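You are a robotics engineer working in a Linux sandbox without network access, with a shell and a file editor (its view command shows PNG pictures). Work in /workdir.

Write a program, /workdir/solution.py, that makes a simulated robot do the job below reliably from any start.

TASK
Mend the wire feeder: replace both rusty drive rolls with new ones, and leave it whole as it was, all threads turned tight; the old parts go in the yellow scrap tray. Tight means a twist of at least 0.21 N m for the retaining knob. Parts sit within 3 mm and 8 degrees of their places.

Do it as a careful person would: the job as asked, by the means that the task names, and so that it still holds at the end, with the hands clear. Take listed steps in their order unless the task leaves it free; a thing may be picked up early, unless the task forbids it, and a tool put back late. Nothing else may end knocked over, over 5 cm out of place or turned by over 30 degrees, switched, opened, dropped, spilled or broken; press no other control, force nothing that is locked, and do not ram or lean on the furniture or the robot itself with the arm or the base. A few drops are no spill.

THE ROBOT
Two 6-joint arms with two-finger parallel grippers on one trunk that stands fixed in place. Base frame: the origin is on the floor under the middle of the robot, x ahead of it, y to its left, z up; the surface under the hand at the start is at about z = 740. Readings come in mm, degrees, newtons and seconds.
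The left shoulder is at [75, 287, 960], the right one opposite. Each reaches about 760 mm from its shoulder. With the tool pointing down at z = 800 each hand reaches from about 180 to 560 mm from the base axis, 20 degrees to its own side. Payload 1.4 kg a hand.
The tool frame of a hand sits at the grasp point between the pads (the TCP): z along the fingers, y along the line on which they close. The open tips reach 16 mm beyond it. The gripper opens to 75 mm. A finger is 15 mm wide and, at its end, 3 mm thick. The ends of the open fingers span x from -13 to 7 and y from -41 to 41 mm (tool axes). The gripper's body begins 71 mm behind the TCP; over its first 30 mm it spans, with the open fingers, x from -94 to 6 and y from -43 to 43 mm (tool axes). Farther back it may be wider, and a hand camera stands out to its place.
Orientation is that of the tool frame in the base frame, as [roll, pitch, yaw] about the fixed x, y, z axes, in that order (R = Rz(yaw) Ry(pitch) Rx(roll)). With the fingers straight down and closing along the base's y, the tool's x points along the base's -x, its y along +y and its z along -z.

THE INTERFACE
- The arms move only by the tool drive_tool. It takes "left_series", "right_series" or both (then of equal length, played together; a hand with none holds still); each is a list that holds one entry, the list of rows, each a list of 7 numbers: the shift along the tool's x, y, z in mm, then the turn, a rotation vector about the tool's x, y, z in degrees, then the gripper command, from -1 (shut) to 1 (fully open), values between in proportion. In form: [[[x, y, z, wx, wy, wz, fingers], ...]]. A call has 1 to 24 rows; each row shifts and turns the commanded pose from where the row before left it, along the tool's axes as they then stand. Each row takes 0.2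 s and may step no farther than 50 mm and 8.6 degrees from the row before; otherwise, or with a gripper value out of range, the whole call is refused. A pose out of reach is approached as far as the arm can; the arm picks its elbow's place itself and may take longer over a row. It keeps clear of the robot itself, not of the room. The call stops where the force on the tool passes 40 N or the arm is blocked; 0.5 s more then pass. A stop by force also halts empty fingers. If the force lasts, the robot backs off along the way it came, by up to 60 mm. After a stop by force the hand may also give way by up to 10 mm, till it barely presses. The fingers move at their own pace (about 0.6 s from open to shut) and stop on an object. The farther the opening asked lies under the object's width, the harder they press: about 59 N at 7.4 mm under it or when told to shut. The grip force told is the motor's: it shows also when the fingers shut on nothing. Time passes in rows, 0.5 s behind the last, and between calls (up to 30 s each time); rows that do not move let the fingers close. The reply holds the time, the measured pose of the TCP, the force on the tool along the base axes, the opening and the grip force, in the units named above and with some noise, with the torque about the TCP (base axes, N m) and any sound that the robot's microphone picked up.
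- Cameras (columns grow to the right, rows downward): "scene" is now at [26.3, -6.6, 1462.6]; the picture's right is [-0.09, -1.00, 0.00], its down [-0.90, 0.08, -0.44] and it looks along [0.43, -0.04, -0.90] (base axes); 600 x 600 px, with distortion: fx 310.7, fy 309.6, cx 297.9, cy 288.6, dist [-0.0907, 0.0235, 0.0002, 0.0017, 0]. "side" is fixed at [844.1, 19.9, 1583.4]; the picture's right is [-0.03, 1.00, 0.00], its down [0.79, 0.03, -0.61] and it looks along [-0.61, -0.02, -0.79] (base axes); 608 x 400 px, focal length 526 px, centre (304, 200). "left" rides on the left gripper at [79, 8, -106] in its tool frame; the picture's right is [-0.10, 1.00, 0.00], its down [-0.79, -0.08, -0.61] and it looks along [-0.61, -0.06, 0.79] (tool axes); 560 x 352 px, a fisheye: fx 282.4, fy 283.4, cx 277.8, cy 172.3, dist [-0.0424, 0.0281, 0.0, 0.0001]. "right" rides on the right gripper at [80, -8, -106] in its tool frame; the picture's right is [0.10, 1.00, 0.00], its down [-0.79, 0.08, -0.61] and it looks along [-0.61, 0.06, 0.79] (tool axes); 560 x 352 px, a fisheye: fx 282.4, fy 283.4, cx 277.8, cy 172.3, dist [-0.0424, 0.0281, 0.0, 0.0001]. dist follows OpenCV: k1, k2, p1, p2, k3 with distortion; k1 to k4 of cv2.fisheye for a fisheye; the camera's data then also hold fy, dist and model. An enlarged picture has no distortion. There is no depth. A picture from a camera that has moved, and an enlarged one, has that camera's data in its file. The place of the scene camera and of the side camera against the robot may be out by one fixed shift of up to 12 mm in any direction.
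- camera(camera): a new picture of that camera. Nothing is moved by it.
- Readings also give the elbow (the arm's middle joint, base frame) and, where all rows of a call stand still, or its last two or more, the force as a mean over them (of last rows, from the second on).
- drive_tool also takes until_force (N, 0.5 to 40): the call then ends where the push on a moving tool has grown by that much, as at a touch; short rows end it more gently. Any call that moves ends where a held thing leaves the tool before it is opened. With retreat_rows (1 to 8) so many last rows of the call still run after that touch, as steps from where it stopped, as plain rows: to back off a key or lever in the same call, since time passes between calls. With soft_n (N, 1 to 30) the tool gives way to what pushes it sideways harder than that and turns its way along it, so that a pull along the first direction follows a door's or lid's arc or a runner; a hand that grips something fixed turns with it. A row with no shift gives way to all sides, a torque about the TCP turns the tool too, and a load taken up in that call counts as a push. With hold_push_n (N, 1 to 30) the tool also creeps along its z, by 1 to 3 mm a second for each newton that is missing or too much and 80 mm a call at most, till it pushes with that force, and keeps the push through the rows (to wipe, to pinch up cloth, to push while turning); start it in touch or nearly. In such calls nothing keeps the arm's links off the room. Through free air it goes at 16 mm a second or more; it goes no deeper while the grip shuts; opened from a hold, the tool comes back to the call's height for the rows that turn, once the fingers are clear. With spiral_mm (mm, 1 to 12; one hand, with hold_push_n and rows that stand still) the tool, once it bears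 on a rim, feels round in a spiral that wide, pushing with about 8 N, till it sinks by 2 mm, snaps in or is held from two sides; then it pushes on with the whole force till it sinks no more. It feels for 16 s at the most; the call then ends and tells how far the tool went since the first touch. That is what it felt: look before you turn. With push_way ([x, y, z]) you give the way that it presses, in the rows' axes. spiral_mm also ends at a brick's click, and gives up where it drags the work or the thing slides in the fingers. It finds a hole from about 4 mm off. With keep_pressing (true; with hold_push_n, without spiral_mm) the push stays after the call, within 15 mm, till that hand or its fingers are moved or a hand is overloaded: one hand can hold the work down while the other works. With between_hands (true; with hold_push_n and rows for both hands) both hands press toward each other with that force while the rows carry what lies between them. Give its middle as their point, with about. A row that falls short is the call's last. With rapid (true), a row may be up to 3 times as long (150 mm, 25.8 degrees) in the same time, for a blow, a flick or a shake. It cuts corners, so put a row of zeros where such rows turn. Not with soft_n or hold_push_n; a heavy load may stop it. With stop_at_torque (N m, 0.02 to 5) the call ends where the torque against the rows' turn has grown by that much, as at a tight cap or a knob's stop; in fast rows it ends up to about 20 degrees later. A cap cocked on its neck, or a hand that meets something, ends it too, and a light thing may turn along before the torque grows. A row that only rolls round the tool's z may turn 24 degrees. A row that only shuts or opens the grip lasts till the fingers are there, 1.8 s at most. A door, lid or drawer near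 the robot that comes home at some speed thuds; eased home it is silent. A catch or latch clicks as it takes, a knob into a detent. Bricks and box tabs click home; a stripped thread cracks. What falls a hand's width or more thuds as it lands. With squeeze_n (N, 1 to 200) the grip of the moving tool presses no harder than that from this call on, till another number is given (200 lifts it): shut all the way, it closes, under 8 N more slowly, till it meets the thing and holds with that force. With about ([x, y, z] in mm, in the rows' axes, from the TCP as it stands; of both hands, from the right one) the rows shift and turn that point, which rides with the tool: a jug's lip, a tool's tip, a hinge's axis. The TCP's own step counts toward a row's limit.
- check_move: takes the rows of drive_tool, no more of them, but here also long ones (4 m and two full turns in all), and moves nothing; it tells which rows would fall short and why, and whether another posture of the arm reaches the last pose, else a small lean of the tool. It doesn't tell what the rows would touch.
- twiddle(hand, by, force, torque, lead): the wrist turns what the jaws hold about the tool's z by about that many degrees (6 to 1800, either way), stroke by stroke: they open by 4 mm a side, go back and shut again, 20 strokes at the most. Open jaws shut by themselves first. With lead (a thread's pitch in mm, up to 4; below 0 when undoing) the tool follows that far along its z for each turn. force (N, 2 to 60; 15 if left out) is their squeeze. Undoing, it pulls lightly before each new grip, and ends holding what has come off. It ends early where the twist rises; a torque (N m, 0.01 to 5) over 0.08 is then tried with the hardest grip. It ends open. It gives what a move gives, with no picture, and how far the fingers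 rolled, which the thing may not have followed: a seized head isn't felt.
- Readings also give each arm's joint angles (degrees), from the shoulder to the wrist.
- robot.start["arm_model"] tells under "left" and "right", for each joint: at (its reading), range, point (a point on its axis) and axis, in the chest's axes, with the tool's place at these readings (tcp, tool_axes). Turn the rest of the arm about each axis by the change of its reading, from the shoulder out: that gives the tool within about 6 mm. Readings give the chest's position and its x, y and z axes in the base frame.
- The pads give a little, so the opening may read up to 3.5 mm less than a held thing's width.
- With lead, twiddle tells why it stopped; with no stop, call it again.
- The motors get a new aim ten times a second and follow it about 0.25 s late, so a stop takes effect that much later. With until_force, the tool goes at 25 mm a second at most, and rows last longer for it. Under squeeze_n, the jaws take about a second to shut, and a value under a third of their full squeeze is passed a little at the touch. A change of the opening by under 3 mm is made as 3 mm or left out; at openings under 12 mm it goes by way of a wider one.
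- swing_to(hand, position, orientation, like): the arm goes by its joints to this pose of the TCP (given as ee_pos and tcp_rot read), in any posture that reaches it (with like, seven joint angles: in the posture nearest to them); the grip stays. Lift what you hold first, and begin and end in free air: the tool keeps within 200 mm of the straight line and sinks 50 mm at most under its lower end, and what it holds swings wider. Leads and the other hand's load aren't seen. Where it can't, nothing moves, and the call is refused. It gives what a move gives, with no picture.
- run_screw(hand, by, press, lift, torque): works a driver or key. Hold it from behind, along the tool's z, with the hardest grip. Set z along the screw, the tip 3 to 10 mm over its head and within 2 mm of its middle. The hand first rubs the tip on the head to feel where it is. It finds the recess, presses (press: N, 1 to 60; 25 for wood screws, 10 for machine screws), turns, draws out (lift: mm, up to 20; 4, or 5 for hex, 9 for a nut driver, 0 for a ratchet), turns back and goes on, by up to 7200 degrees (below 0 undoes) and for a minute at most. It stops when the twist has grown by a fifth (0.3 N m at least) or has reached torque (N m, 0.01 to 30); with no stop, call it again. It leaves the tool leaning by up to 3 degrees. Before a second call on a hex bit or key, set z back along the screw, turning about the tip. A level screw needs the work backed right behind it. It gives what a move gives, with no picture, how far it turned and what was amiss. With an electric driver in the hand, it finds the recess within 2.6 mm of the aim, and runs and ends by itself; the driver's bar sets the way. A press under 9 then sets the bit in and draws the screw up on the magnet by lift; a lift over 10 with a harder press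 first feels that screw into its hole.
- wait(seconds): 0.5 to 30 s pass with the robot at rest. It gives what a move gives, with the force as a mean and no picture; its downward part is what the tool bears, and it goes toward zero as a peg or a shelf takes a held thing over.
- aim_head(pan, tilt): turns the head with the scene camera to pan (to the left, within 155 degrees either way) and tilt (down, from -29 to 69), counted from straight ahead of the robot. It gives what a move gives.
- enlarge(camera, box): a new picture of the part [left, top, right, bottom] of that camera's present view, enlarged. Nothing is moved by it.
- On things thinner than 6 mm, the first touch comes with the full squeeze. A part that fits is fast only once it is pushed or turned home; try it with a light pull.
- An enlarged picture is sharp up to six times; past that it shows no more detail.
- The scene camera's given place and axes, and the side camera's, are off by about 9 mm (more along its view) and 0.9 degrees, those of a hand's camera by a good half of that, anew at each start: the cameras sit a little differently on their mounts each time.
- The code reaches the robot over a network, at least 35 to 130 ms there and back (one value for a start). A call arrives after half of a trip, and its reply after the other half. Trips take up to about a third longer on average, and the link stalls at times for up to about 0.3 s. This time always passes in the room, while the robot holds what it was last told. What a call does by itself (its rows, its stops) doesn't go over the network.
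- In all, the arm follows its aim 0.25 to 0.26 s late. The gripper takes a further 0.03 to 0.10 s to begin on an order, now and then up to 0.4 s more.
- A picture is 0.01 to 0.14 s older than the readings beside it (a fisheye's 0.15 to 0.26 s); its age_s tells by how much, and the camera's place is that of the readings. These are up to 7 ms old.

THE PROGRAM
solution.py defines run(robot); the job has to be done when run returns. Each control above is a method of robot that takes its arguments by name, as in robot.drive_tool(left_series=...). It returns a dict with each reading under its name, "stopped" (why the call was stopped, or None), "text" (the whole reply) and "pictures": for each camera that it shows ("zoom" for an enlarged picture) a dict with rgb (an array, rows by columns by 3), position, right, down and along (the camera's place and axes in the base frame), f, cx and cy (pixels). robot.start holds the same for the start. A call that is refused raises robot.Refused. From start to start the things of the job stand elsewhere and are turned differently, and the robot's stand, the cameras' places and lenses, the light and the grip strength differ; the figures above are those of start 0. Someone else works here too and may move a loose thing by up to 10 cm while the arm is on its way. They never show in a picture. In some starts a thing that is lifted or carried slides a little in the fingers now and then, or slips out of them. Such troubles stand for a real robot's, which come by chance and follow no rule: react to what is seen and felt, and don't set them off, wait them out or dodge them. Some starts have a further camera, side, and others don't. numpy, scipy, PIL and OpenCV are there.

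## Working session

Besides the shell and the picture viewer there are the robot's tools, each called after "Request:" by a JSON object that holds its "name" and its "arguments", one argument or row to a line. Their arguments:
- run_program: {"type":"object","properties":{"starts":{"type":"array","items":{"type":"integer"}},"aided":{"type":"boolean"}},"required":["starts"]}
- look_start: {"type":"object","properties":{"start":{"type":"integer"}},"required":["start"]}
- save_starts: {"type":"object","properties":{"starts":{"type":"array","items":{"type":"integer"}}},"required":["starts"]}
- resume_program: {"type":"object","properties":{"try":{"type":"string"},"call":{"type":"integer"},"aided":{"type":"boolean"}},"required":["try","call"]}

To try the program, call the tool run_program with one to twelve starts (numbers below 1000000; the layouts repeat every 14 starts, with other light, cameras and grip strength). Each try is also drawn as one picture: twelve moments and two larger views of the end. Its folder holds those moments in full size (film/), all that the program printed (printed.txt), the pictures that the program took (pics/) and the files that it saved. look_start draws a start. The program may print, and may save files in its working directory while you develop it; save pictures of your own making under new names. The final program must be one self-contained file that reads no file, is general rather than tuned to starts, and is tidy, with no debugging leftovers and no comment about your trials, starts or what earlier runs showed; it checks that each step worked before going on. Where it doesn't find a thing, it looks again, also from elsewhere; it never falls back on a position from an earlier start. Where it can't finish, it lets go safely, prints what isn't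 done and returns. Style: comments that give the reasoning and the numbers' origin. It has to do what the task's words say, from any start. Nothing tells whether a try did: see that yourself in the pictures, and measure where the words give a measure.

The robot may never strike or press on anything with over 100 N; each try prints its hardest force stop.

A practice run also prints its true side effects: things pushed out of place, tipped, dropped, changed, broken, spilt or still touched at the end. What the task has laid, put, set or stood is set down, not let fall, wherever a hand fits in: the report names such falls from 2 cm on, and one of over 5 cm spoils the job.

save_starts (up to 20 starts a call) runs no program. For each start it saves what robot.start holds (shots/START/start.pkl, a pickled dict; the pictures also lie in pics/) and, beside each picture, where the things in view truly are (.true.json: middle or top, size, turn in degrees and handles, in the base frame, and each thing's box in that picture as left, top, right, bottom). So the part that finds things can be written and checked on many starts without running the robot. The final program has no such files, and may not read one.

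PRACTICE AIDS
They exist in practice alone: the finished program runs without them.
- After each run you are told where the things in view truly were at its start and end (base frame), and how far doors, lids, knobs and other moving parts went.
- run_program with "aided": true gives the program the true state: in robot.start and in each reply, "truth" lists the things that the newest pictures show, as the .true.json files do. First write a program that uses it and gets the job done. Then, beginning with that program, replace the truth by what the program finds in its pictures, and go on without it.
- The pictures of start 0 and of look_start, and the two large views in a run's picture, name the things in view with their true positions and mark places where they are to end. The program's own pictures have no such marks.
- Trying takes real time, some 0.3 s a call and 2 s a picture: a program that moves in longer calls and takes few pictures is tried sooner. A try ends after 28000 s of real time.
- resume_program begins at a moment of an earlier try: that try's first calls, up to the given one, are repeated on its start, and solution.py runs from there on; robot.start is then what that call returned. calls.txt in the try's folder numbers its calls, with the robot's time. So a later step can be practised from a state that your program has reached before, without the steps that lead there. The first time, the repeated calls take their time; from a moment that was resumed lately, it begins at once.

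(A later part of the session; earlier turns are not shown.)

```bash
cd /workdir && cat src/40_arm.py src/45_hand.py
```

```text
# ---------------------------------------------------------------- the arms

TRAVEL_Z = 145.0    # the tool's height on long ways: the finger tips then pass 22 mm over a fitted knob
SAG = 12.0          # how far a moving hand may be under its way; the task speaks of a centimetre


class Chain:
    """One arm's kinematics, from the model that the robot gives at the start."""

    JOINTS = [0, 1, 3, 4, 5, 6]     # the third of the seven readings never moves

    def __init__(self, start, side):
        model, chest = start['arm_model'][side], np.array(start['chest position'])
        self.at, limits, points, axes = (
            np.array(model[key], float)[self.JOINTS] for key in ('at', 'range', 'point', 'axis'))
        self.points = points + chest
        self.axes = axes / norm(axes, axis=1)[:, None]
        self.low, self.high = limits.T
        self.tool = squared(model['tool_axes'], model['tcp'] + chest)
        # The elbow's reading with the arm stretched out. Near it the joints have to
        # race for a small move of the tool, and overshoot, so it is never sent there.
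        upper, lower = np.diff(self.points[1:4, ::2], axis=0)
        self.straight = self.at[2] - np.degrees(np.arccos(upper @ lower / norm(upper) / norm(lower)))
        self.low[2] = self.straight + 14

    def forward(self, q):
        """The tool's pose, and how it changes per degree of each joint."""
        R, p, axes, points = np.eye(3), np.zeros(3), [], []
        for axis, point, angle in zip(self.axes, self.points, q - self.at):
            axes.append(R @ axis)
            points.append(R @ point + p)
            R = R @ rot(axis * angle)
            p = points[-1] - R @ point
        T = pose(R, p) @ self.tool
        return T, np.c_[np.radians(np.cross(axes, T[:3, 3] - points)), axes].T

    def inverse(self, T, q, low=-np.inf, high=np.inf):
        """The joints for pose T, near q. Where a joint is at low or high, the
        position is kept and the orientation gives way."""
        q, weight = np.array(q, float), np.array([1, 1, 1, .3, .3, .3])
        for _ in range(40):
            F, J = self.forward(q)
            J, miss = J * weight[:, None], gap(F, T) * weight
            step = np.linalg.solve(J.T @ J + 1e-4 * np.eye(6), J.T @ miss)
            ended = ((q <= low) & (step < 0)) | ((q >= high) & (step > 0))
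            if ended.any():
                J[:, ended] = 0
                step = np.linalg.solve(J.T @ J + 1e-4 * np.eye(6), J.T @ miss)
            size = abs(step).max()
            q = np.clip(q + step * min(1, 20 / max(size, 1e-9)), low, high)
            if size < 0.01:
                break
        return q

    def seed(self, T):
        """Joints to start the search from: the arm faces the pose, half
        stretched, and the last joint makes up the yaw."""
        x, y = T[:2, 3] - self.points[0, :2]
        bearing = np.degrees(np.arctan2(y, x))
        yaw = np.degrees(np.arctan2(-T[0, 1], T[1, 1]))
        first, last = self.axes[0] @ UP, -self.axes[5] @ self.tool[:3, 2]     # the arms are mirrored
        return np.clip([first * bearing, 40, 90, 50, 90, last * wrap(yaw - bearing)], self.low, self.high)


class Arm:
    """An arm that is told where its tool is truly to go.

    The joints read up to some degrees wrong. Each look at the feeder tells where
    the hand truly is, and a Kalman filter puts that down to six joint offsets
    and a shift of the arm's foot, so that it carries over to other postures.
    """

    # A joint rests this many degrees short of its command (measured by
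    # reversing each joint in small steps).
    STICTION = np.array([.22, .65, .35, .2, .28, .28])

    def __init__(self, robot, side):
        self.robot, self.side = robot, side
        self.chain = Chain(robot.start, side)
        self.base = shift(z=-TABLE_Z)   # the robot's base in the feeder's frame, once that is found
        self.errors = np.zeros(9)
        self.doubt = np.diag([1.0, 1, 1, 2, 2, 2, 12, 12, 5]) ** 2
        self.rest = np.zeros(6)         # what the latest look left unexplained
        self.opening = 75.0             # as commanded
        self.barred = []                # poses at which the robot's own body was in the way
        self.take(robot.start)
        self.command = self.reading

    def take(self, reply):
        def value(name):
            return np.array(reply[f'{self.side}_{name}'], float)
        roll, pitch, yaw = value('tcp_rot')
        self.reading = pose(rot((0, 0, yaw)) @ rot((0, pitch, 0)) @ rot((roll, 0, 0)), value('ee_pos'))
        self.q = self.chain.inverse(self.reading, value('joint angles')[Chain.JOINTS])
        self.told = {key: value(name).tolist() for key, name in (
            ('position', 'ee_pos'), ('orientation', 'tcp_rot'), ('like', 'joint angles'))}
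        self.force, self.torque = value('ft_force'), value('ft_torque')
        self.width = float(value('width'))

    def modelled(self, q):
        return shift(*self.errors[6:]) @ self.base @ self.chain.forward(q + self.errors[:6])[0]

    def placed(self, q):
        """Where the tool truly is when the joints read q."""
        return nudged(self.modelled(q), self.rest)

    @property
    def now(self):
        return self.placed(self.q)

    def learn(self, T):
        """Takes in that the tool has been seen to be at T."""
        self.doubt += np.diag([.05] * 6 + [.3] * 3) ** 2
        J = self.chain.forward(self.q + self.errors[:6])[1]
        H = np.c_[np.kron(np.eye(2), self.base[:3, :3]) @ J, np.eye(6)[:, :3]]
        gain = self.doubt @ H.T @ inv(H @ self.doubt @ H.T + np.diag([.8] * 3 + [.25] * 3) ** 2)
        self.errors += gain @ gap(self.modelled(self.q), T)
        self.doubt -= gain @ H @ self.doubt
        self.rest = gap(self.modelled(self.q), T)

    def joints(self, T, near=None):
        """The readings at which the tool is truly at T, or as near as it gets."""
        chain, offsets = self.chain, self.errors[:6]
        T = inv(self.base) @ shift(*-self.errors[6:]) @ nudged(T, -self.rest)
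        q = chain.seed(T) if near is None else near
        # 2 degrees are kept from each end, for the friction lead.
        return chain.inverse(T, q + offsets, chain.low + offsets + 2, chain.high + offsets - 2) - offsets

    def reaches(self, T, bend=0, slack=0.5):
        """Whether the tool gets to T with the elbow still bent by so many degrees."""
        if (norm(T[:3, 3] - apply(self.base, self.chain.points[1])) > 700
                or any(norm(gap(T, P)[:3]) < 30 and norm(gap(T, P)[3:]) < 12 for P in self.barred)):
            return False
        q = self.joints(T)
        return q[2] + self.errors[2] > self.chain.straight + bend and abs(gap(self.placed(q), T)).max() < slack

    def works_at(self, T, bend=35):
        """Whether the tool gets to T, and can also rise from it."""
        return self.reaches(T, bend) and self.reaches(shift(z=22) @ T, slack=2.5)

    def send(self, steps, **options):
        """Plays (joints, opening) pairs as rows; None for the joints stands still."""
        for first in range(0, len(steps), 24):
            rows = []
            for q, self.opening in steps[first:first + 24]:
                row = np.zeros(6)
                if q is not None:
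                    # The robot rounds a row to 0.1; unless that is followed
                    # here, its command and ours drift apart.
                    D = inv(self.command) @ self.chain.forward(q)[0]
                    row = np.r_[D[:3, 3], rotvec(D[:3, :3])].round(1)
                    self.command = self.command @ pose(rot(row[3:]), row[:3])
                rows.append([*row.tolist(), float(np.clip(self.opening / 37.5 - 1, -1, 1))])
            reply = self.robot.drive_tool(**{self.side + '_series': [rows]}, **options)
            self.take(reply)
            if reply['stopped']:
                self.give_up(reply['stopped'])
            if 'out of reach' in reply['text']:
                if "robot's body" in reply['text']:
                    self.barred += [self.now, self.placed(self.chain.inverse(self.command, self.q))]
                self.give_up('a row was out of reach')

    def give_up(self, why):
        """Rows are steps from the robot's command, which isn't known once some have
        been left out. A swing to where the tool already is makes it known again."""
        self.command = self.reading
        with suppress(self.robot.Refused):
            self.take(self.robot.swing_to(hand=self.side, **self.told))
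        raise Setback(f'the {self.side} hand did not get through ({why})')

    def rows(self, way, pace, turn, lead=True):
        """Joint commands through the joint positions of way, at most pace mm
        and turn degrees apart, each ahead by the friction it will meet."""
        out, last, ahead = [], self.chain.inverse(self.command, self.q), np.zeros(6)
        before = self.q
        for q in way:
            if lead:
                ahead = np.clip(ahead + (q - before) / 0.3, -1, 1)
            goal, before = q + ahead * self.STICTION, q
            poses = [self.chain.forward(last + (goal - last) * t)[0] for t in np.linspace(0, 1, 7)]
            gaps = np.array([gap(A, B) for A, B in zip(poses, poses[1:])])
            n = int(6 * max(norm(gaps[:, :3], axis=1).max() / pace, norm(gaps[:, 3:], axis=1).max() / turn)) + 1
            out += [last + (goal - last) * (i + 1) / n for i in range(n)]
            last = goal
        return out

    def through(self, poses, q=None):
        way = [self.q if q is None else q]
        for T in poses:
            way.append(self.joints(T, way[-1]))
        return way[1:]

    def move(self, T, pace=30, opening=None):
        """A straight move, for short ways."""
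        self.play(self.rows(self.through(line(self.now, T)), pace, 8) + [None], opening)

    def travel(self, T, opening=None, rooms=(), load=None):
        """A long way: up, across, and down to T. The way across is straight, or bowed as far
        as it takes to be free in one of the rooms. load is the points of what the fingers hold."""
        A, B = (shift(z=max(0, TRAVEL_Z - P[2, 3])) @ P for P in (self.now, T))
        step, turn = gap(A, B)[:3], self.joints(T) - self.q
        pace = 35 if load is None else 22
        shares = np.linspace(0, 1, int(max(norm(step) / (0.85 * pace), abs(turn).max() / 15)) + 2)

        shoulder = apply(self.base, self.chain.points[0])[:2]
        nearest = min(200, *(norm(P[:2, 3] - shoulder) for P in (A, B)))

        def across(bow):
            for share in shares:
                place = shift(*(A[:3, 3] + share * step + np.sin(np.pi * share) * np.array(bow)))
                # Within some 170 mm of the shoulder, the hand's camera would meet the arm's foot.
                out = place[:2, 3] - shoulder
                place[:2, 3] = shoulder + out * max(1, nearest / norm(out))
                # The wrist goes evenly from one posture to the other, so it stays in its range.
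                P = self.placed(self.q + share * turn)
                yield place @ spin(self.bearing(place) - self.bearing(P)) @ pose(P[:3, :3])

        points = finger_points(opening or self.width)
        ways = [list(across((x, 0, z))) for z in (0, 50) for x in (0, -40, 40, -80, -120)]
        free = (way for room in rooms for way in ways if all(room.headroom(P, points) > SAG for P in way[1:-1]))
        way = next(free, None) if rooms else ways[0]
        if way is None:
            raise Setback(f'the {self.side} hand has no free way')
        if load is not None:
            way = self.lowered(way, T, rooms[0], np.vstack([points, load]))
        way = line(self.now, way[0]) + way[1:] + line(way[-1], T)
        self.play(self.rows(self.through(way), pace, 8) + [None] * 3, opening)
        if norm(gap(self.now, T)[:3]) > 20:
            self.give_up('it was held up on its way')

    def lowered(self, way, T, room, points):
        """The way to T as low as is safe, so that a part that slips doesn't fall far. It
        still clears the tray's rim everywhere, for the tray may have been moved."""
        spare = [min(room.headroom(P, points), apply(P, points)[:, 2].min() - TRAY_RIM) - SAG - 5 for P in way]
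        # The arm cuts corners, so each pose is also high enough for its neighbours.
        spare = [min(spare[max(i - 1, 0):i + 2]) for i in range(len(way))]
        for end, P in ((0, self.now), (-1, T)):
            spare[end] = min(spare[end], way[end][2, 3] - P[2, 3])
        return [shift(z=-max(sink, 0)) @ P for sink, P in zip(spare, way)]

    def station(self, x, y, z, yaw):
        """A pose in the robot's base frame, given for the left arm and mirrored for the right."""
        sign = 1 if self.side == 'left' else -1
        return self.base @ shift(x, sign * y, z) @ aim(sign * yaw, 0)

    def bearing(self, T):
        """The yaw at which the wrist is midway in its range at this place."""
        x, y = T[:2, 3] - apply(self.base, self.chain.points[0])[:2]
        return np.degrees(np.arctan2(y, x))

    def play(self, rows, opening=None, **options):
        opening = self.opening if opening is None else opening
        self.send([(q, opening) for q in rows], **options)

    def grip(self, opening):
        self.play([None, None], opening)

    def relax(self):
        """Sends the arm to where it is, which takes off whatever it presses with."""
        self.play(self.rows([self.q], 30, 8, lead=False) + [None])

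    def settle(self, T, within=0.5, height=1.0):
        """Creeps to T against the joints' friction; a joint that hasn't
        budged gets a little more each time."""
        more = np.zeros(6)
        for _ in range(8):
            miss = gap(self.now, T)
            if norm(miss[:2]) < within and abs(miss[2]) < height and norm(miss[3:]) < 1:
                return True
            before, step = self.q, self.joints(T, self.q) - self.q
            way = np.sign(step) * (abs(step) > 0.06)
            more = np.where(more * way > 0, more, 0)
            self.play(self.rows([before + step + 0.85 * way * self.STICTION + more], 30, 8, lead=False))
            more = np.where(abs(self.q - before) < 0.05, more + 0.1 * way, 0)
        return False


OPEN = 12.0         # how much wider than a part the fingers go round it
HOVER = 35.0        # how far above its place a hand stops to look at a part


class FingerOutline:
    """The fingers' outlines in pictures at several openings, in the hand camera's given axes."""

    def __init__(self, views, to_camera):
        self.views, self.to_camera = views, to_camera

    def match(self, _, T, reach):
        counts = (16, 10, 6, 2, 16, 16)
        k = np.repeat(np.arange(len(counts)), counts)
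        shares = np.concatenate([(np.arange(n) + 0.5) / n * 0.8 + 0.1 for n in counts])
        sides = np.diff(FINGER_EDGE, axis=0)[k]
        columns = []
        for view, opening in self.views:
            for sign in (1, -1):
                points = (FINGER_EDGE[k] + shares[:, None] * sides + [0, opening / 2, 0]) * [1, sign, 1]
                points = apply(self.to_camera, points)
                along = -sign * sides * [1, sign, 1] @ self.to_camera[:3, :3].T / 30
                points, pixels, normals = view.in_sight((points, *view.across(T, points, along)))
                offset, found = peaks(slopes(view.smooth, pixels, normals, reach)[..., 1], 2.5)
                columns.append((points, pixels + offset[:, None] * normals, normals, found))
        return [np.concatenate(column) for column in zip(*columns)]


def finger_blocks(opening):
    """The corners of convex blocks, in tool axes, that hold the fingers with a little to spare."""
    sections = FINGER + (2, -3, 3, 2.5)
    return [np.array([(x, sign * (opening / 2 + y), z) for z, *xs, thick in pair for x in xs for y in (-1.5, thick)])
            for sign in (1, -1) for pair in zip(sections, sections[1:])]


class Hand(Arm, Eye):
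    """An arm with its camera, and the thing that it holds."""

    def __init__(self, robot, side):
        Arm.__init__(self, robot, side)
        Eye.__init__(self, robot, side)
        self.mount = inv(self.reading) @ camera_pose(self.lens)
        self.held = None
        self.grasp = None       # the tool's pose in the held thing's axes, as planned
        self.load = None        # the held thing's pose in tool axes, as seen

    @property
    def place(self):
        return self.now @ self.mount

    def blockers(self):
        blocks = finger_blocks(self.width) + [lattice((-94, 6), (-55, 55), (-57, -100))]    # and the gripper's body
        if self.held:
            blocks.append(apply(self.load, self.held.part.hull * 1.15))
        return [apply(inv(self.mount), block) for block in blocks]

    def calibrate(self):
        """Finds how the camera sits on its mount, from the fingers at two openings."""
        views = []
        for opening in (68, 36):
            self.play([None] * 3, opening)
            views.append((View(self.enlarge((0, 0.14, 1), 200), None), self.width))
        # The task gives about 5 mm and 0.5 degrees, more along the view.
        T, share = fit(views[0][0], FingerOutline(views, inv(self.mount)), np.eye(4),
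                       (45, 40, 30, 20, 15, 10, 8, 6, 4, 3, 2, 2), (4, 4, 7, .35, .35, .35))
        if share > 0.75:
            self.mount = self.mount @ inv(T)
        return share > 0.75

    def fix(self, feeder, span=0):
        """Finds the hand's true pose from a look at the feeder; it may be span mm out."""
        view = self.look((0, np.clip(self.now[1, 3], -SHAFT_Y, SHAFT_Y), 65), 130)
        T, share = fit(view, feeder, inv(view.place), (8, 6, 4, 3, 2, 2), (20, 20, 20, 5, 5, 5))
        seen = view.place @ T
        if share < 0.7 or span:
            span = max(span, 12)
            guesses = [spin(yaw) for yaw in steps(span / 5, 2)]
            shifts = lattice(steps(span, 3), steps(span, 3), steps(span / 2, 6))
            seen, share = search(view, feeder, guesses, shifts, 4, (20, 20, 20, 5, 5, 5))
        if share > 0.6:
            self.learn(inv(seen) @ self.now)
            self.cast = view.warmth(apply(seen, PLATE_POINTS))
        return share > 0.6

    def measure(self):
        """Finds how the held thing sits. Between the pads it can slide, and turn about
        the closing axis and about its own."""
        part = self.held.part
        view = View(self.look(apply(self.now, self.load[:3, 3]), part.radius + 14).lens, self.mount)
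        for span, pitch, step in ((4, 5, 0.7), (14, 45, 1.2)):
            turns = steps(part.period / 2 if part.flats is None else 0, 7.5)
            guesses = [nudged(self.load @ spin(turn), np.array([0, 0, 0, 0, angle, 0]))
                       for angle in steps(pitch, 5) for turn in turns]
            T, share = search(view, part, guesses, lattice(x=steps(span, step), z=steps(span, step)),
                              step, (3, 3, 3, 3, 3, 10))
            if share > SURE:
                self.load = T
                return True
        return False

    @property
    def carried(self):
        """The held thing's pose."""
        return self.now @ self.load

    def tool_for(self, T):
        """The tool's pose that puts the held thing at T."""
        return T @ inv(self.load)

    def clasp(self, thing, T):
        """Shuts on a thing that stands at T, with the full squeeze."""
        self.held, self.load = thing, inv(self.now) @ T
        self.grip(thing.part.width - 8)
        self.check()

    def swivel(self, K, grasp, start, end, heights=(0, 0), opening=None, turn=25):
        """Sets the fingers, and takes a grasp round the axis of K from one angle and height to another."""
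        shares = np.linspace(0, 1, int(np.ceil(abs(end - start) / (0.91 * turn))) + 1)[1:]
        way = self.through([K @ shift(z=np.interp(share, (0, 1), heights)) @ spin(start + (end - start) * share) @ grasp
                            for share in shares])
        first = [] if opening in (None, self.opening) else [None]
        self.play(first + self.rows(way, 100, turn), opening, rapid=True)

    def lifts(self):
        """Whether the held thing follows a light pull: aiming 14 mm up pulls with about 6 N."""
        before = self.carried[2, 3]
        self.move(shift(z=14) @ self.now, 5)
        self.check()
        return self.carried[2, 3] > before + 6

    def holds(self):
        """Fingers that have closed further than the thing is wide have lost it."""
        return abs(self.width - self.held.part.width) < 3.5

    def check(self):
        if not self.holds():
            raise Setback(f'the {self.held.name} is not in the {self.side} hand')

    def release(self):
        """Takes the push off, opens and rises clear."""
        thing, T = self.held, self.now
        self.relax()
        self.grip(thing.part.width + OPEN)
        self.held, thing.carried = None, False
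        self.move(shift(z=HOVER) @ T, 15)
```

```bash
cd /workdir && cat src/50_bench.py
```

```text
# ---------------------------------------------------------------- what stands where

def seat(side, z):
    """A place on the left (1) or right (-1) shaft. At this heading a roll fits the hexagon."""
    return shift(0, side * SHAFT_Y, z)


def off_shaft(T):
    return norm([T[0, 3], abs(T[1, 3]) - SHAFT_Y])


def shaft_at(T):
    """The shaft that a pose is on, or 0."""
    return int(np.sign(T[1, 3])) if T is not None and off_shaft(T) < 5 and lean(T) < LEVEL else 0


def over_feeder(T):
    return (T[:2, 3] > BODY_OUTLINE.min(0)).all() and (T[:2, 3] < BODY_OUTLINE.max(0)).all()


def credible(view, part, T):
    """How far a match of a tipped part counts, from 0 to 1. It has to lie on something,
    be in sight, and show a face: seen edge on, its rims fit any straight edge."""
    lowest = apply(T, part.hull)[:, 2].min()
    borne = lowest > BODY_TOP - 6 if over_feeder(T) else abs(lowest) < 14
    T = inv(view.place) @ T
    facing = abs(T[:3, 2] @ T[:3, 3]) > 0.2 * norm(T[:3, 3])
    return borne * facing * view.clear(view.pixels(apply(T, part.hull))).mean()


class Thing:
    """A knob (DARK), a rusty roll (RUST) or a new one (STEEL). It has no pose
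    while it is carried, or while its place isn't known."""

    def __init__(self, skin, T=None):
        self.skin, self.pose = skin, T
        self.part = KNOB if skin == DARK else ROLL
        self.name = {DARK: 'knob', RUST: 'rusty roll', STEEL: 'new roll'}[skin]
        self.carried = self.tight = False

    def prism(self):
        x, y, z = self.pose[:3, 3]
        if self.skin == RUST and lean(self.pose) < LEVEL:
            return circle(x, y, 19.9), z - 5.5, z + 5.5, RUST
        corners = apply(self.pose, self.part.hull)
        return cv2.convexHull(np.float32(corners[:, :2]))[:, 0], corners[:, 2].min(), corners[:, 2].max() + 1, PLAIN


class Bench:
    """What is known of the table: the feeder's frame, the parts, the tray and the leaflet."""

    def __init__(self, robot):
        self.robot, self.head = robot, Eye(robot, 'scene')
        self.base = self.tray = self.at_first = None
        self.wall = np.zeros((len(XS), len(YS)), bool)
        self.things = [Thing(skin, T) for side in (1, -1) for skin, T in (
            (RUST, seat(side, ROLL_SEAT)), (DARK, seat(side, KNOB_SEAT)), (STEEL, None))]

    def standing(self, but=None):
        return [thing for thing in self.things if thing.pose is not None and thing is not but]

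    def missing(self):
        return [thing for thing in self.things if thing.pose is None and not thing.carried]

    def complete(self):
        return self.tray is not None and not self.missing()

    def fitted(self, part, side):
        return next((thing for thing in self.things if thing.part is part and shaft_at(thing.pose) == side), None)

    def loose(self, skin):
        """The things of a kind that are in a hand, or stand ready to be taken."""
        return [thing for thing in self.things if thing.skin == skin and (
            thing.carried or thing.pose is not None and not shaft_at(thing.pose) and not self.fallen(thing))]

    def fallen(self, thing):
        """Whether a thing is tipped, hangs on a shaft or is in the way of one. Scrap may lie as it likes."""
        T = thing.pose
        if shaft_at(T):
            return thing.part is ROLL and T[2, 3] > ROLL_SEAT + 5
        if thing.skin == RUST and self.in_tray(T):
            return False
        return lean(T) > LEVEL or off_shaft(T) < thing.part.radius + ROLL.radius + 5

    def feeder(self):
        return Fixture(feeder_prisms() + [thing.prism() for thing in self.standing() if over_feeder(thing.pose)], 2.5)

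    def find_feeder(self):
        """Finds the feeder by its red rim, then by its edges, and so the places of the
        scene camera and the robot in its frame."""
        frame = shift(-400, 0, -TABLE_Z)    # centres the map on the arms' range
        for pan, tilt in ((0, 62), (0, 50), (25, 58), (-25, 58)):
            self.robot.aim_head(pan=pan, tilt=tilt)
            picture = self.robot.camera(camera='scene')['pictures']['scene']
            self.head.place = frame @ camera_pose(picture)
            top = Map(View(picture, self.head.place), BODY_TOP)
            for rim in top.spots(top.red, (163, 244), (-9, 0), (-35, -22), 0.3)[:3]:
                # The rim looks the same turned round; its middle is 20.5 mm behind the shafts.
                guesses = [rim @ spin(way + turn) @ shift(-20.5, 0, -BODY_TOP)
                           for way in (0, 180) for turn in (-3, 0, 3)]
                T, share = search(self.head.look(rim[:3, 3], 165), self.feeder(), guesses,
                                  lattice(steps(18, 3), steps(18, 3), steps(30, 15)), 3, (20, 20, 20, .7, .7, 5))
                if share > 0.6:
                    self.head.place = inv(T) @ self.head.place
                    self.base = inv(shift(*T[:2, 3]) @ spin(heading(T))) @ frame
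                    view = self.feeder_view()
                    self.at_first, self.head.cast = Map(view, 70).rgb, view.warmth(PLATE_POINTS)
                    return
        raise Setback('the feeder is not to be seen')

    def feeder_view(self):
        return self.head.look((20, 0, PLATE_TOP), 150)

    def find_tray(self, view, z=TRAY_RIM / 2):
        """The tray's pose, from its yellow outline. From afar that lies half way up it, from over it at its rim."""
        top = Map(view, z)
        found = top.spots(top.yellow, TRAY_SIZE, (-25, 0), (10, 22), 0.45)
        return shift(z=-z) @ found[0] if found else None

    def find_wall(self, view):
        """All that is big and not in front of the shafts, but for the feeder, counts as the leaflet."""
        return Map(view, 0, feeder_prisms()).bulk & (XS[:, None] > 0)

    def table_spots(self, view):
        """Places beside the feeder where something small is not of the table's colour."""
        top = Map(view, 10, feeder_prisms())
        spots = top.spots(top.odd, 16, (-16, 0), (11, 17), 0.2, unseen=0.2)
        # The table's front edge is 215 mm from the shafts.
        return [T for T in spots if not top.bulk[tuple(cells(T[:3, 3]))] and T[0, 3] > -200 and abs(T[1, 3]) < 600]

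    def feeder_spots(self):
        """Places on the feeder that don't look as they did at first."""
        top = Map(self.feeder_view(), 70)
        changed = norm(np.log((top.rgb + 25) / (self.at_first + 25)), axis=2) > 0.15
        return [T for T in top.spots(changed, 13, (-13, 0), None, 0.25, unseen=0) if over_feeder(T)]

    def resting(self, part, T):
        """A seen pose, put right by what is known of how things lie."""
        if part is ROLL and lean(T) > 90:
            T = T @ tipped(0, 180)
        if lean(T) < LEVEL:
            T = upright(T)
        if over_feeder(T):
            return T
        return shift(z=TRAY_FLOOR * self.in_tray(T) - apply(T, part.hull)[:, 2].min()) @ T

    def identify(self, eye, spot, levels=(True, False)):
        """Looks closely at a spot for the missing parts, standing level or else tipped.
        Returns whether that spot needs no further look."""
        parts = [part for part in (ROLL, KNOB) if any(thing.part is part for thing in self.missing())
                 and not self.known(part, spot)]
        if not parts:
            return True
        view = eye.close_up(spot[:3, 3], ROLL.radius + 14)
        for level in levels:
            best, tilt = (SURE, None, None), 1 if level else 8
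            for part in parts:
                for family in part.postures(level):
                    T, share = locate(view, part, spot[:3, 3], 14, family, (10, 10, 10, tilt, tilt, 12))
                    # A knob's few edges are more easily matched by chance.
                    share = (share - 0.15 * (part is KNOB)) * (1 if level else credible(view, part, T))
                    # Rust is warmer than grey by 0.17, the other parts not at all.
                    rusty = view.warmth(apply(T, raised(circle(0, 0, 0.75 * part.radius), 0))) > eye.cast + 0.1
                    thing = next((thing for thing in self.missing()
                                  if thing.part is part and (thing.skin == RUST) == rusty), None)
                    if thing and share > best[0] and norm(gap(T, spot)[:3]) < 35 and not self.known(part, T):
                        best = share, thing, T
            _, thing, T = best
            if thing:
                thing.pose = self.resting(thing.part, T)
                return True
        return False

    def known(self, part, T):
        """Whether such a part is already known to take up that place."""
        return any(thing.part is part and norm(gap(T, thing.pose)[:2]) < 1.7 * part.radius for thing in self.standing())

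    def survey(self):
        """Takes stock with the scene camera, while the arms are out of its way. Loose things
        may have been moved, so what isn't on the feeder is looked for anew. From so far off
        only level parts are told surely; the spots that it can't make out are returned,
        those last that a shaft or a known part may account for."""
        view, former = self.head.look(), []
        self.tray, self.wall = self.find_tray(view), self.find_wall(view)
        for thing in self.standing():
            if not over_feeder(thing.pose):
                former.append(thing.pose)
                thing.pose = None
        spots = [T for T in self.table_spots(view) if not self.identify(self.head, T, [True])]
        if self.missing():
            spots += [T for T in former + self.feeder_spots() if not self.identify(self.head, T, [True])]
        return sorted(spots, key=lambda T: off_shaft(T) < 25 or self.known(ROLL, T) or self.known(KNOB, T))

    def in_tray(self, T):
        return (T is not None and self.tray is not None
                and (abs((inv(self.tray) @ T)[:2, 3]) < np.array(TRAY_SIZE) / 2 - 10).all())

    def obstacles(self, but, margin):
        prisms = feeder_prisms() + [thing.prism() for thing in self.standing(but)]
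        # The robot's own platform with the arms' feet, as measured in the side camera's pictures.
        prisms.append((apply(self.base, raised(rect(-200, 160, -440, 440), 0))[:, :2], 0, 920 - TABLE_Z, PLAIN))
        if self.tray is not None:
            a, b = np.array(TRAY_SIZE) / 2
            for wall in (rect(-a, a, b - 4, b), rect(-a, a, -b, 4 - b), rect(a - 4, a, -b, b), rect(-a, 4 - a, -b, b)):
                prisms.append((apply(self.tray, raised(wall, 0))[:, :2], 0, TRAY_RIM, PLAIN))
        return Obstacles(prisms, self.wall, margin)

    def vacant(self, places, thing):
        """Those places where the thing would touch no other."""
        return [T for T in places if all(norm(gap(T, other.pose)[:2]) > thing.part.radius + other.part.radius + 4
                                         for other in self.standing(thing))]

    def tray_places(self, roll):
        if self.tray is None:
            raise Setback('the tray is not to be seen')
        return self.vacant([self.tray @ shift(x, y, TRAY_FLOOR + ROLL.half)
                            for y in (0, 18, -18) for x in (30, -30, 0)], roll)

    def plate_places(self, knob, side):
        """The plate's two bare front corners, where a knob is out of the way but at hand."""
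        return self.vacant([shift(-33, s * 72, PLATE_TOP + KNOB.half) for s in (side, -side)], knob)

    def table_places(self, thing):
        """Bare places on the table, those in front of the feeder first."""
        points = lattice(steps(160, 40), steps(360, 40), [thing.part.half])
        points = points[self.obstacles(thing, 40).near[tuple(cells(points).T)] == 0]
        places = [shift(*p) for p in sorted(points, key=lambda p: norm(p[:2] - (-110, 0)))]
        return [T for T in places if not self.in_tray(T)]

    def rests(self, hand, thing, load, tilt):
        """The tool's poses at this tilt at which a hand can lay a thing, held as load, on the table."""
        room, fingers = self.obstacles(thing, 8), finger_points(thing.part.width + OPEN)
        for place, turn in product(self.table_places(thing), (0, -45, 45, -90, 90)):
            tool = shift(*place[:2, 3]) @ aim(hand.bearing(place) + turn, tilt) @ shift(*-load[:3, 3])
            tool[2, 3] -= apply(tool, np.vstack([fingers, apply(load, thing.part.hull)]))[:, 2].min()
            if room.free(tool, fingers) and hand.works_at(tool):
                yield tool


# ---------------------------------------------------------------- choosing a grasp

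class Plan:
    """A hand and a grasp that take a thing from where it is to one of some goals.

    Tilt 10 comes first: there the last joint stands upright, and turns the tool by
    itself. More tilt reaches further; less keeps the camera off the robot's platform.
    A knob on its stud also needs room to be turned by sweep either way.
    """

    TILTS = (10, 15, 5, 20, 0, 25, 30, -10, -20)

    def __init__(self, bench, hands, thing, goals):
        self.thing, part = thing, thing.part
        if thing.carried:
            choices = [(hand, [hand.grasp]) for hand in hands if hand.held is thing]
        else:
            hands = sorted(hands, key=lambda hand: sum(
                norm(T[:2, 3] - apply(hand.base, hand.chain.points[0])[:2]) for T in (thing.pose, *goals[:1])))
            turns = np.arange(0, part.period, 15) if part.flats is None else [part.flats]
            choices = [(hand, [part.grasp(turn, tilt) for turn in turns]) for tilt in self.TILTS for hand in hands]
        self.fingers = finger_points(part.width + OPEN)
        for margin, self.sweep, self.bend in ((4, 90, 35), (4, 45, 35), (2, 45, 35), (2, 45, 22)):
            self.room = bench.obstacles(thing, margin)
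            for self.hand, grasps in choices:
                options = []
                for self.grasp in grasps:
                    start, strain = (None, 0) if thing.carried else self.stance([upright(thing.pose)])
                    if strain is not None:
                        goal, more = self.stance(goals)
                        if goal is not None:
                            options.append((strain + more, start, goal, self.grasp))
                if options:
                    _, self.start, self.goal, self.grasp = min(options, key=lambda option: option[0])
                    return
        raise OutOfReach(f'no hand can bring the {thing.name} to its place')

    def stance(self, places):
        """The first place at which the grasp is free and in reach, turned in the
        part's symmetry so as to twist the wrist least; and that twist."""
        hand, part = self.hand, self.thing.part
        for T in places:
            sweep = steps(self.sweep, 15) if part is KNOB and shaft_at(T) else [0]
            twists = wrap(np.arange(0, 360, part.period) + heading(T @ self.grasp @ spin(90)) - 90 - hand.bearing(T))
            for k in np.argsort(abs(twists)):
                P = T @ spin(k * part.period)
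                tools = [P @ spin(angle) @ self.grasp for angle in sweep]
                if (abs(twists[k]) + sweep[-1] < 115 and all(self.room.free(tool, self.fingers) for tool in tools)
                        and all(hand.works_at(tool, self.bend) for tool in tools[::3])):
                    return P, abs(twists[k])
        return None, None


class Rescue:
    """A hand and a grasp for a thing that has fallen, and the tool's pose at which to put it down.

    The fingers close along the level line across the thing's axis, so that tilting the
    tool turns it toward upright; the rest of the way it tips by itself. Where there is
    no room for that, it is first taken, as it lies, to a place where there is.
    """

    # Beyond these tilts, the gripper's body or its camera comes down on the table.
    LOWEST, HIGHEST = -35, 40

    def __init__(self, bench, hands, thing):
        self.bench, self.hands, self.thing, self.start = bench, hands, thing, thing.pose
        self.rooms = [bench.obstacles(thing, margin) for margin in (4, 2)]
        self.ends = {}
        detours = ((hand, grasp, end) for hand, grasp, _ in islice(self.moves(self.start, 0), 4)
                   for end in islice(bench.rests(hand, thing, inv(grasp), tilt_of(self.start @ grasp)), 0, 90, 3)
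                   if any(self.rightings(end @ inv(grasp))))
        for self.hand, self.grasp, self.end in chain(self.rightings(self.start), detours):
            return
        raise OutOfReach(f'no hand can get at the {thing.name}')

    def rightings(self, T):
        """The moves that right the thing, with 15 degrees to spare if that can be. A knob
        on its head is turned on to its side, which takes 60 degrees."""
        least = min(lean(T) - self.thing.part.rights, 60)
        for turn in sorted({max(least + spare, 0) for spare in (15, 7, 0)}, reverse=True):
            yield from self.moves(T, turn)

    def moves(self, T, turn):
        """Each hand, grasp and end with which the thing can be taken from T and
        turned by so much, those with the least tilts first."""
        part, way = self.thing.part, np.degrees(np.arctan2(*T[1::-1, 2]))
        if LEVEL < lean(T) < 180 - LEVEL:
            ways = [(way, 1), (way + 180, -1)]
        else:
            ways = [(heading(T) + 22.5 + yaw, sign) for yaw in range(0, 360, 45) for sign in (1, -1)]
        tilts = [(yaw, tilt, round(tilt + sign * turn)) for yaw, sign in ways
                 for tilt in range(self.LOWEST, self.HIGHEST + 1, 5)]
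        tilts = sorted((row for row in tilts if self.LOWEST <= row[2] <= self.HIGHEST), key=lambda r: abs(r[1] + r[2]))
        fingers = finger_points(part.width + OPEN)
        for room, (yaw, tilt, end), hand in product(self.rooms, tilts, self.hands):
            tools = [shift(*T[:3, 3] + lift * UP) @ aim(yaw, tilt) @ shift(*-part.pad) for lift in (0, 1.5, 3)]
            tool = next((tool for tool in tools if room.free(tool, fingers)), None)
            if tool is not None and abs(wrap(yaw - hand.bearing(tool))) < 105 and hand.works_at(tool, 30):
                # Whether there is a place to put it down hardly depends on the grasp, and takes long to tell.
                if self.ends.get((hand, end), True):
                    rest = next(self.bench.rests(hand, self.thing, inv(tool) @ T, end), None)
                    self.ends[hand, end] = rest is not None
                    if rest is not None:
                        yield hand, inv(T) @ tool, rest
```

```bash
cd /workdir && cat src/60_job.py
```

```text
# ---------------------------------------------------------------- the job

SIDES = {1: 'left', -1: 'right'}
THREAD = 6 * PITCH      # how far above its seat a knob meets the thread
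# Joint friction blurs the torque reading by about 0.1 N m, so twice the 0.21 N m asked
# for is aimed at. That is still far from harming a steel M8 thread.
TWIST = 0.42
TWIST_RISE = 0.021      # measured: N m for each degree that the hand is sent on once the knob is seated
TRIES = 5               # for each step


class Job:
    """The steps of the repair, and their order."""

    def __init__(self, robot):
        self.robot = robot
        self.hands = [Hand(robot, side) for side in SIDES.values()]
        self.bench = Bench(robot)
        self.tries = Counter()

    def prepare(self):
        """Finds the feeder, and has each hand learn where it truly is against it."""
        self.withdraw(*self.hands)
        self.bench.find_feeder()
        for hand in self.hands:
            hand.base = self.bench.base
        self.bench.survey()
        for hand in self.hands[::-1]:
            for station in ((300, 330, 880, 20), (250, 450, 880, 40), (300, 250, 900, -20)):
                self.go(hand, hand.station(*station))
                if hand.calibrate():
                    break
            else:
                raise Setback(f'the {hand.side} camera does not show its fingers')
            self.take_bearings(hand)
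        # The hands tell better than the scene camera where the robot's platform is.
        self.bench.base = shift(*np.mean([hand.errors[6:] for hand in self.hands], axis=0)) @ self.bench.base
        if not self.bench.complete():
            self.take_stock()

    def take_bearings(self, hand):
        """Has a hand look at the feeder from several places, till a look agrees with those before."""
        views = [spin(hand.bearing(np.eye(4)) + turn) @ shift(-back, 0, z) @ aim(0, 15)
                 for turn, back, z in ((0, 60, 190), (-25, 110, 170), (25, 80, 170), (0, 140, 180),
                                       (-20, 170, 170), (20, 160, 170), (0, 200, 190))]
        looks = 0
        for T in views:
            if hand.reaches(T, 45) and self.bench.obstacles(None, 20).free(T, finger_points(60)):
                self.go(hand, T, 60)
                before = hand.now
                if hand.fix(self.bench.feeder(), 45):
                    looks += 1
                    if looks > 1 and norm(gap(before, hand.now)[:3]) < 6:
                        return
        if not looks:
            raise Setback(f'the {hand.side} camera does not show the feeder')

    # ---- getting about

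    def travel(self, hand, T, opening=None):
        rooms = [self.bench.obstacles(None, margin) for margin in (20, 8, 0) if self.bench.base is not None]
        hand.travel(T, opening, rooms, hand.held and apply(hand.load, hand.held.part.hull))

    def withdraw(self, *hands):
        """Sends hands out to their own sides, clear of each other and of the scene camera's view."""
        for hand in hands:
            T = hand.station(200, 540, 960, 50)
            if norm(gap(hand.now, T)[:3]) > 60:
                self.travel(hand, T)

    def go(self, hand, T, opening=None):
        """Only one hand at a time is over the table."""
        self.withdraw(*(other for other in self.hands if other is not hand))
        self.travel(hand, T, opening)

    def fix(self, hand):
        if over_feeder(hand.now) and not hand.fix(self.bench.feeder()):
            raise Setback(f'the {hand.side} camera does not show the feeder')

    # ---- picking up and setting down

    def approach(self, thing, planner):
        """Hovers over a thing till it is seen where the plan has it."""
        for _ in range(4):
            plan = planner()
            hand = plan.hand
            self.go(hand, shift(z=HOVER) @ plan.start @ plan.grasp, thing.part.width + OPEN)
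            self.fix(hand)
            seen = hand.find(thing.part, plan.start, 8 if shaft_at(plan.start) else 20)
            if seen is None:
                if not (thing.skin == RUST and shaft_at(thing.pose)):
                    thing.pose = None
                raise Setback(f'the {thing.name} is not where it was')
            if LEVEL < lean(plan.start) < 180 - LEVEL:
                seen = seen @ spin(-heading(inv(plan.start) @ seen))    # how it is rolled doesn't matter
            thing.pose, step = self.bench.resting(thing.part, seen), gap(plan.start, seen)
            if norm(step[:2]) < 8 and norm(step[3:]) < 8:
                plan.start = seen
                return plan
        raise Setback(f'the {thing.name} is seen in a new place each time')

    def reach_round(self, hand, T):
        hand.move(shift(z=20) @ T)
        hand.settle(shift(z=20) @ T, 1.5, 3)
        hand.move(T, 10)
        hand.settle(T, 1.2)

    def lift(self, plan):
        hand, thing, tool = plan.hand, plan.thing, plan.start @ plan.grasp
        self.reach_round(hand, tool)
        hand.clasp(thing, plan.start)
        thing.pose, thing.carried, hand.grasp = None, True, plan.grasp
        hand.move(shift(z=HOVER) @ tool, 6)
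        hand.check()

    def pick(self, thing, goals):
        """Gets a thing into a hand that can take it to one of the goals. Where no
        hand reaches both ends, it changes hands on the table."""
        planner = partial(Plan, self.bench, self.hands, thing, goals)
        try:
            plan = planner()
        except OutOfReach:
            plan = self.pick(thing, [self.halfway(thing, goals)])
            self.set_down(plan.hand, plan.goal)
        if not thing.carried:
            plan = self.approach(thing, planner)
            self.lift(plan)
        return plan

    def halfway(self, thing, goals):
        """A place on the table to which one hand can take a thing, and from which one can take it on."""
        for T in self.bench.table_places(thing)[:12]:
            with suppress(OutOfReach):
                Plan(self.bench, self.hands, thing, [T])
                Plan(self.bench, self.hands, Thing(thing.skin, T), goals)
                return T
        raise Setback(f'no hand can bring the {thing.name} to its place')

    def bring(self, hand, T):
        """Carries the held thing to T, and sees how it now sits in the hand."""
        self.go(hand, hand.tool_for(T))
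        hand.check()
        self.fix(hand)
        if not hand.measure():
            raise Setback(f'the {hand.held.name} is not seen in the hand')

    def let_go(self, hand, T):
        hand.held.pose = T
        hand.release()

    def lower(self, hand, T):
        """Lowers the held thing to T and on till it is felt to stand, and lets go."""
        hand.move(hand.tool_for(shift(z=8) @ T), 15)
        free = hand.force[2]
        for depth in (5, 11, 17, 23):
            hand.move(hand.tool_for(shift(z=-depth) @ T), 4)
            hand.check()
            if hand.force[2] > free + 5 or hand.carried[2, 3] > T[2, 3] - depth + 5:
                break
        self.let_go(hand, shift(*hand.carried[:2, 3], T[2, 3]) @ spin(heading(hand.carried)))

    def set_down(self, hand, T):
        self.bring(hand, shift(z=HOVER) @ T)
        self.lower(hand, T)

    def put_aside(self, hand, tool):
        """Lays the held thing on the table, with the tool at this pose, and sees how it comes to rest."""
        self.go(hand, shift(z=HOVER) @ tool)
        hand.check()
        self.lower(hand, tool @ hand.load)
        self.take_stock()

    def rescue(self, thing):
        """Sets a fallen thing upright on the table, or brings it a move nearer to that."""
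        plan = self.approach(thing, partial(Rescue, self.bench, self.hands, thing))
        self.lift(plan)
        self.put_aside(plan.hand, plan.end)

    def line_up(self, hand, T):
        """Holds the part at T, just over a shaft, to within the play that it has there."""
        self.bring(hand, shift(z=20) @ T)
        hand.move(hand.tool_for(T), 10)
        self.fix(hand)
        hand.settle(hand.tool_for(T), 0.6, 1.5)
        hand.check()

    # ---- the rolls

    def scrap(self, roll):
        """Lays a rusty roll in the tray, once the hand has seen that the tray is still there."""
        plan = self.pick(roll, self.bench.tray_places(roll))
        self.bring(plan.hand, shift(z=TRAY_RIM + 20) @ plan.goal)
        tray = self.bench.find_tray(plan.hand.look(), TRAY_RIM)
        if tray is None or norm(gap(tray, self.bench.tray)[:2]) > 20:
            raise Setback('the tray is not where it was')
        self.lower(plan.hand, plan.goal)

    def fit_roll(self, roll, side):
        plan = self.pick(roll, self.bench.vacant([seat(side, ROLL_SEAT)], roll))
        hand, T = plan.hand, plan.goal
        # Straight down first; a roll that sits on the hexagon is rocked and turned a little.
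        wiggles = [np.eye(4)] + [spin(60 * k) @ shift(1.5) @ spin(7 * (-1) ** k - 60 * k) for k in range(6)]
        for _ in range(3):
            self.line_up(hand, shift(z=HEX_TOP + ROLL.half + 3 - ROLL_SEAT) @ T)
            for wiggle in wiggles:
                for _ in range(3):
                    before = hand.carried[2, 3]
                    hand.move(hand.tool_for(shift(z=max(before - 10 - ROLL_SEAT, -6)) @ T @ wiggle), 4)
                    hand.check()
                    if hand.carried[2, 3] > before - 2:
                        break
                if hand.carried[2, 3] < ROLL_SEAT + 3:
                    self.let_go(hand, T)
                    self.inspect(hand, roll)
                    return
            hand.move(shift(z=25) @ hand.now, 6)
        raise Setback('the roll does not go on')

    def inspect(self, hand, thing):
        """Sees that a thing sits within the 3 mm and 8 degrees asked for, if need be from further up."""
        for again in (False, True):
            if again:
                hand.move(shift(z=25) @ hand.now @ spin(15 * np.sign(hand.q[5])), 10)
            self.fix(hand)
            seen = hand.find(thing.part, thing.pose, 8)
            if seen is not None and norm(gap(seen, thing.pose)[:3]) < 2.8 and lean(seen) < 6:
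                return
        thing.pose, thing.tight = None, False
        raise Setback(f'the {thing.name} is not seen on its seat')

    # ---- the knobs

    def take_off(self, knob):
        """Unscrews a knob and stands it on the feeder's plate."""
        side = shaft_at(knob.pose)
        places = self.bench.plate_places(knob, side) + self.bench.table_places(knob)[:6]
        plan = self.approach(knob, partial(Plan, self.bench, self.hands, knob, places))
        hand, grasp, sweep = plan.hand, plan.grasp, plan.sweep
        K = seat(side, plan.start[2, 3]) @ spin(heading(plan.start))
        hand.swivel(shift(z=HOVER) @ K, grasp, 0, -sweep)
        self.reach_round(hand, K @ spin(-sweep) @ grasp)
        hand.clasp(knob, K @ spin(-sweep))
        # A knob that only lies on the end of its thread jams there if it is turned, so it is pulled first.
        off, hand.load, lead = hand.lifts(), inv(grasp), np.zeros(3)
        for stroke in count():
            if off:
                break
            if stroke * sweep > 9 * 180:
                raise Setback('the knob does not come off')
            if stroke:
                K = shift(z=PITCH * sweep / 180) @ K
                hand.swivel(shift(*lead) @ K, grasp, sweep, -sweep, (2, 0), KNOB.width + OPEN)
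                lead += 0.6 * gap(hand.carried, K)[:3]
            before = hand.carried[2, 3]
            hand.swivel(K, grasp, -sweep, sweep, (2, 12), KNOB.width - 8)
            hand.check()
            off = hand.carried[2, 3] > before + 3 and hand.lifts()
        knob.pose, knob.carried, knob.tight, hand.grasp = None, True, False, grasp
        self.set_down(hand, plan.goal)

    def fit_knob(self, knob, side):
        plan = self.pick(knob, [seat(side, KNOB_SEAT)])
        hand, sweep = plan.hand, plan.sweep
        K = shift(z=THREAD) @ plan.goal
        for _ in range(TRIES):
            self.line_up(hand, shift(z=5) @ K @ spin(sweep))
            knob.pose, knob.carried = K, False      # from here on the thread may have it
            # Aiming 6 mm too low presses with about 5 N, but also sends the soft arm aside.
            lead = np.zeros(2)
            for _ in range(4):
                hand.move(hand.tool_for(shift(*lead, -6) @ K @ spin(sweep)), 4)
                miss = gap(hand.carried, K)[:2]
                if norm(miss) < 1.2:
                    break
                lead += 0.7 * miss
            hand.swivel(shift(*lead) @ K, inv(hand.load), sweep, -sweep, (-6, -7), turn=12)
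            if not hand.lifts():
                break
            knob.pose, knob.carried = None, True
        else:
            raise Setback('the knob does not take the thread')
        K = shift(z=-PITCH * sweep / 180) @ K
        hand.relax()
        hand.swivel(K, plan.grasp, -sweep, sweep, opening=KNOB.width + OPEN)
        self.screw_down(plan, K, 5 * 360 - 4 * sweep)

    def screw_down(self, plan, K, free):
        """Turns a knob till it is tight: in whole strokes for the free degrees, then in
        steps so small that the twist can't rise much past its aim in one of them."""
        hand, knob, grasp, sweep = plan.hand, plan.thing, plan.grasp, plan.sweep
        hand.held, hand.load, lead = knob, inv(grasp), np.zeros(3)
        readings, twist = [], 0.0
        for _ in range(int(8 * 180 / sweep)):
            lead += 0.6 * gap(hand.carried, K)[:3]
            angle = sweep
            while angle > -sweep and not knob.tight:
                step = min(angle + sweep, max(free, np.clip((TWIST - twist) / TWIST_RISE, 2, 15)))
                hand.swivel(K, grasp, angle, angle - step, (-1, -1), KNOB.width - 8)
                hand.check()
                angle, free = angle - step, free - step
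                readings.append(hand.torque[2])
                # The wrist's own friction is what was read while the knob ran free.
                twist = readings[-1] - np.clip(np.median(readings), 0, 0.15)
                knob.tight = twist > TWIST - 0.05
                if twist > 0.1:
                    free = 0
            if knob.tight:
                break
            K = shift(z=max(-PITCH * sweep / 180, KNOB_SEAT - K[2, 3])) @ K
            hand.swivel(shift(*lead) @ K, grasp, -sweep, sweep, opening=KNOB.width + OPEN)
        else:
            raise Setback('the knob does not get tight')
        knob.pose = seat(shaft_at(K), KNOB_SEAT) @ spin(heading(hand.carried))
        hand.release()
        self.inspect(hand, knob)

    # ---- the whole

    def spare(self, skin, side):
        """The loose thing to take for a side: one that is in a hand, else the one furthest that way."""
        return max(self.bench.loose(skin), default=None,
                   key=lambda thing: np.inf if thing.carried else side * thing.pose[1, 3])

    def steps(self):
        """What is still to do, in the leaflet's order: words, and the step where it can be taken."""
        bench = self.bench
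        knobs, rolls = ({side: bench.fitted(part, side) for side in SIDES} for part in (KNOB, ROLL))
        new = {side: bool(roll) and roll.skin == STEEL and not bench.fallen(roll) for side, roll in rolls.items()}
        done = {side: new[side] and bool(knob) and knob.tight for side, knob in knobs.items()}
        for thing in bench.missing():
            yield f'finding a {thing.name}', None
        for thing in filter(bench.fallen, bench.standing()):
            yield f'picking up a fallen {thing.name}', partial(self.rescue, thing)
        for side, name in SIDES.items():
            if knobs[side] and not done[side]:
                yield f'taking the {name} knob off', partial(self.take_off, knobs[side])
        for roll in bench.loose(RUST):
            if not bench.in_tray(roll.pose):
                yield 'scrapping a loose rusty roll', partial(self.scrap, roll)
        for side, name in SIDES.items():
            if rolls[side] and rolls[side].skin == RUST:
                yield f'scrapping the {name} rusty roll', not knobs[side] and partial(self.scrap, rolls[side])
        for side, name in SIDES.items():
            if not new[side]:
                roll = not rolls[side] and not knobs[side] and self.spare(STEEL, side)
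                yield f'fitting the {name} new roll', roll and partial(self.fit_roll, roll, side)
        for side, name in SIDES.items():
            if not done[side]:
                knob = new[side] and not knobs[side] and self.spare(DARK, side)
                yield f'fitting the {name} knob', knob and partial(self.fit_knob, knob, side)

    def take_stock(self):
        """Frees the hands and finds the parts; those that the scene camera
        doesn't show are looked for with the hands' cameras."""
        for hand in self.hands:
            if hand.held and not (hand.held.carried and hand.holds()):
                hand.release()
        self.withdraw(*self.hands)
        self.hunt(self.bench.survey())

    def hunt(self, spots):
        """Has the hands look for what is missing: at these spots, then where the robot's shoulders
        and the feeder hide the table from its head, then at the spots from another side."""
        def visit(turns):
            for spot in spots:
                any(self.peek(hand, shift(*spot[:3, 3] + 75 * UP) @ aim(hand.bearing(spot) + turn, 10), spot)
                    for turn in turns for hand in self.hands[::1 if spot[1, 3] > 0 else -1])

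        visit((0, 30, -30))
        for hand in self.hands:
            for T in (hand.station(300, 330, 960, -60), hand.station(300, 260, 960, 20),
                      spin(hand.bearing(np.eye(4))) @ shift(0, 0, 200) @ aim(0, 10)):
                self.peek(hand, T)
        visit((60, -60))

    def peek(self, hand, T, spot=None):
        """Has a free hand look from T, at a spot or at all that is near. Returns whether it did."""
        bench = self.bench
        if bench.complete() or hand.held or not hand.reaches(T, 35):
            return False
        if not bench.obstacles(None, 10).free(T, finger_points(75)):
            return False
        self.go(hand, T, 75)
        if over_feeder(T):
            hand.fix(bench.feeder())
        if spot is None:
            view = hand.look()
            if bench.tray is None:
                bench.tray = bench.find_tray(view)
        for place in bench.table_spots(view) if spot is None else [spot]:
            if norm(gap(T, place)[:2]) < 350:
                bench.identify(hand, place)
        return True

    def unload(self, but=None):
        """Lays what the hands still carry on the table."""
        for hand in self.hands:
            if hand.held and hand.held is not but:
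                tool = next(self.bench.rests(hand, hand.held, hand.load, 10), None)
                if tool is None:
                    raise Setback(f'there is no place to lay the {hand.held.name}')
                self.put_aside(hand, tool)

    def attempt(self, words, step):
        try:
            step()
            return True
        except (Setback, self.robot.Refused) as setback:
            print(f'Setback in {words}: {setback}.')
            return False

    def mend(self):
        """Takes the first step that can be taken, till none is left; after a setback it takes stock."""
        while True:
            words, step = next(((w, s) for w, s in self.steps() if s and self.tries[w] < TRIES), (None, None))
            if step is None:
                return
            self.tries[words] += 1
            if not self.attempt(words, lambda: (self.unload(but=step.args[0]), step())):
                self.attempt('taking stock', self.take_stock)


def run(robot):
    job = Job(robot)
    if any(job.attempt('finding the feeder', job.prepare) for _ in range(3)):
        for _ in range(2):      # the last look may turn up more to do
            job.mend()
            job.attempt('emptying the hands', job.unload)
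            job.attempt('checking the work', job.take_stock)
            if not any(job.steps()):
                break
    left = [words for words, _ in job.steps()]
    print('Not done: ' + '; '.join(left) + '.' if left else 'Both rolls are replaced and both knobs are tight.')
```

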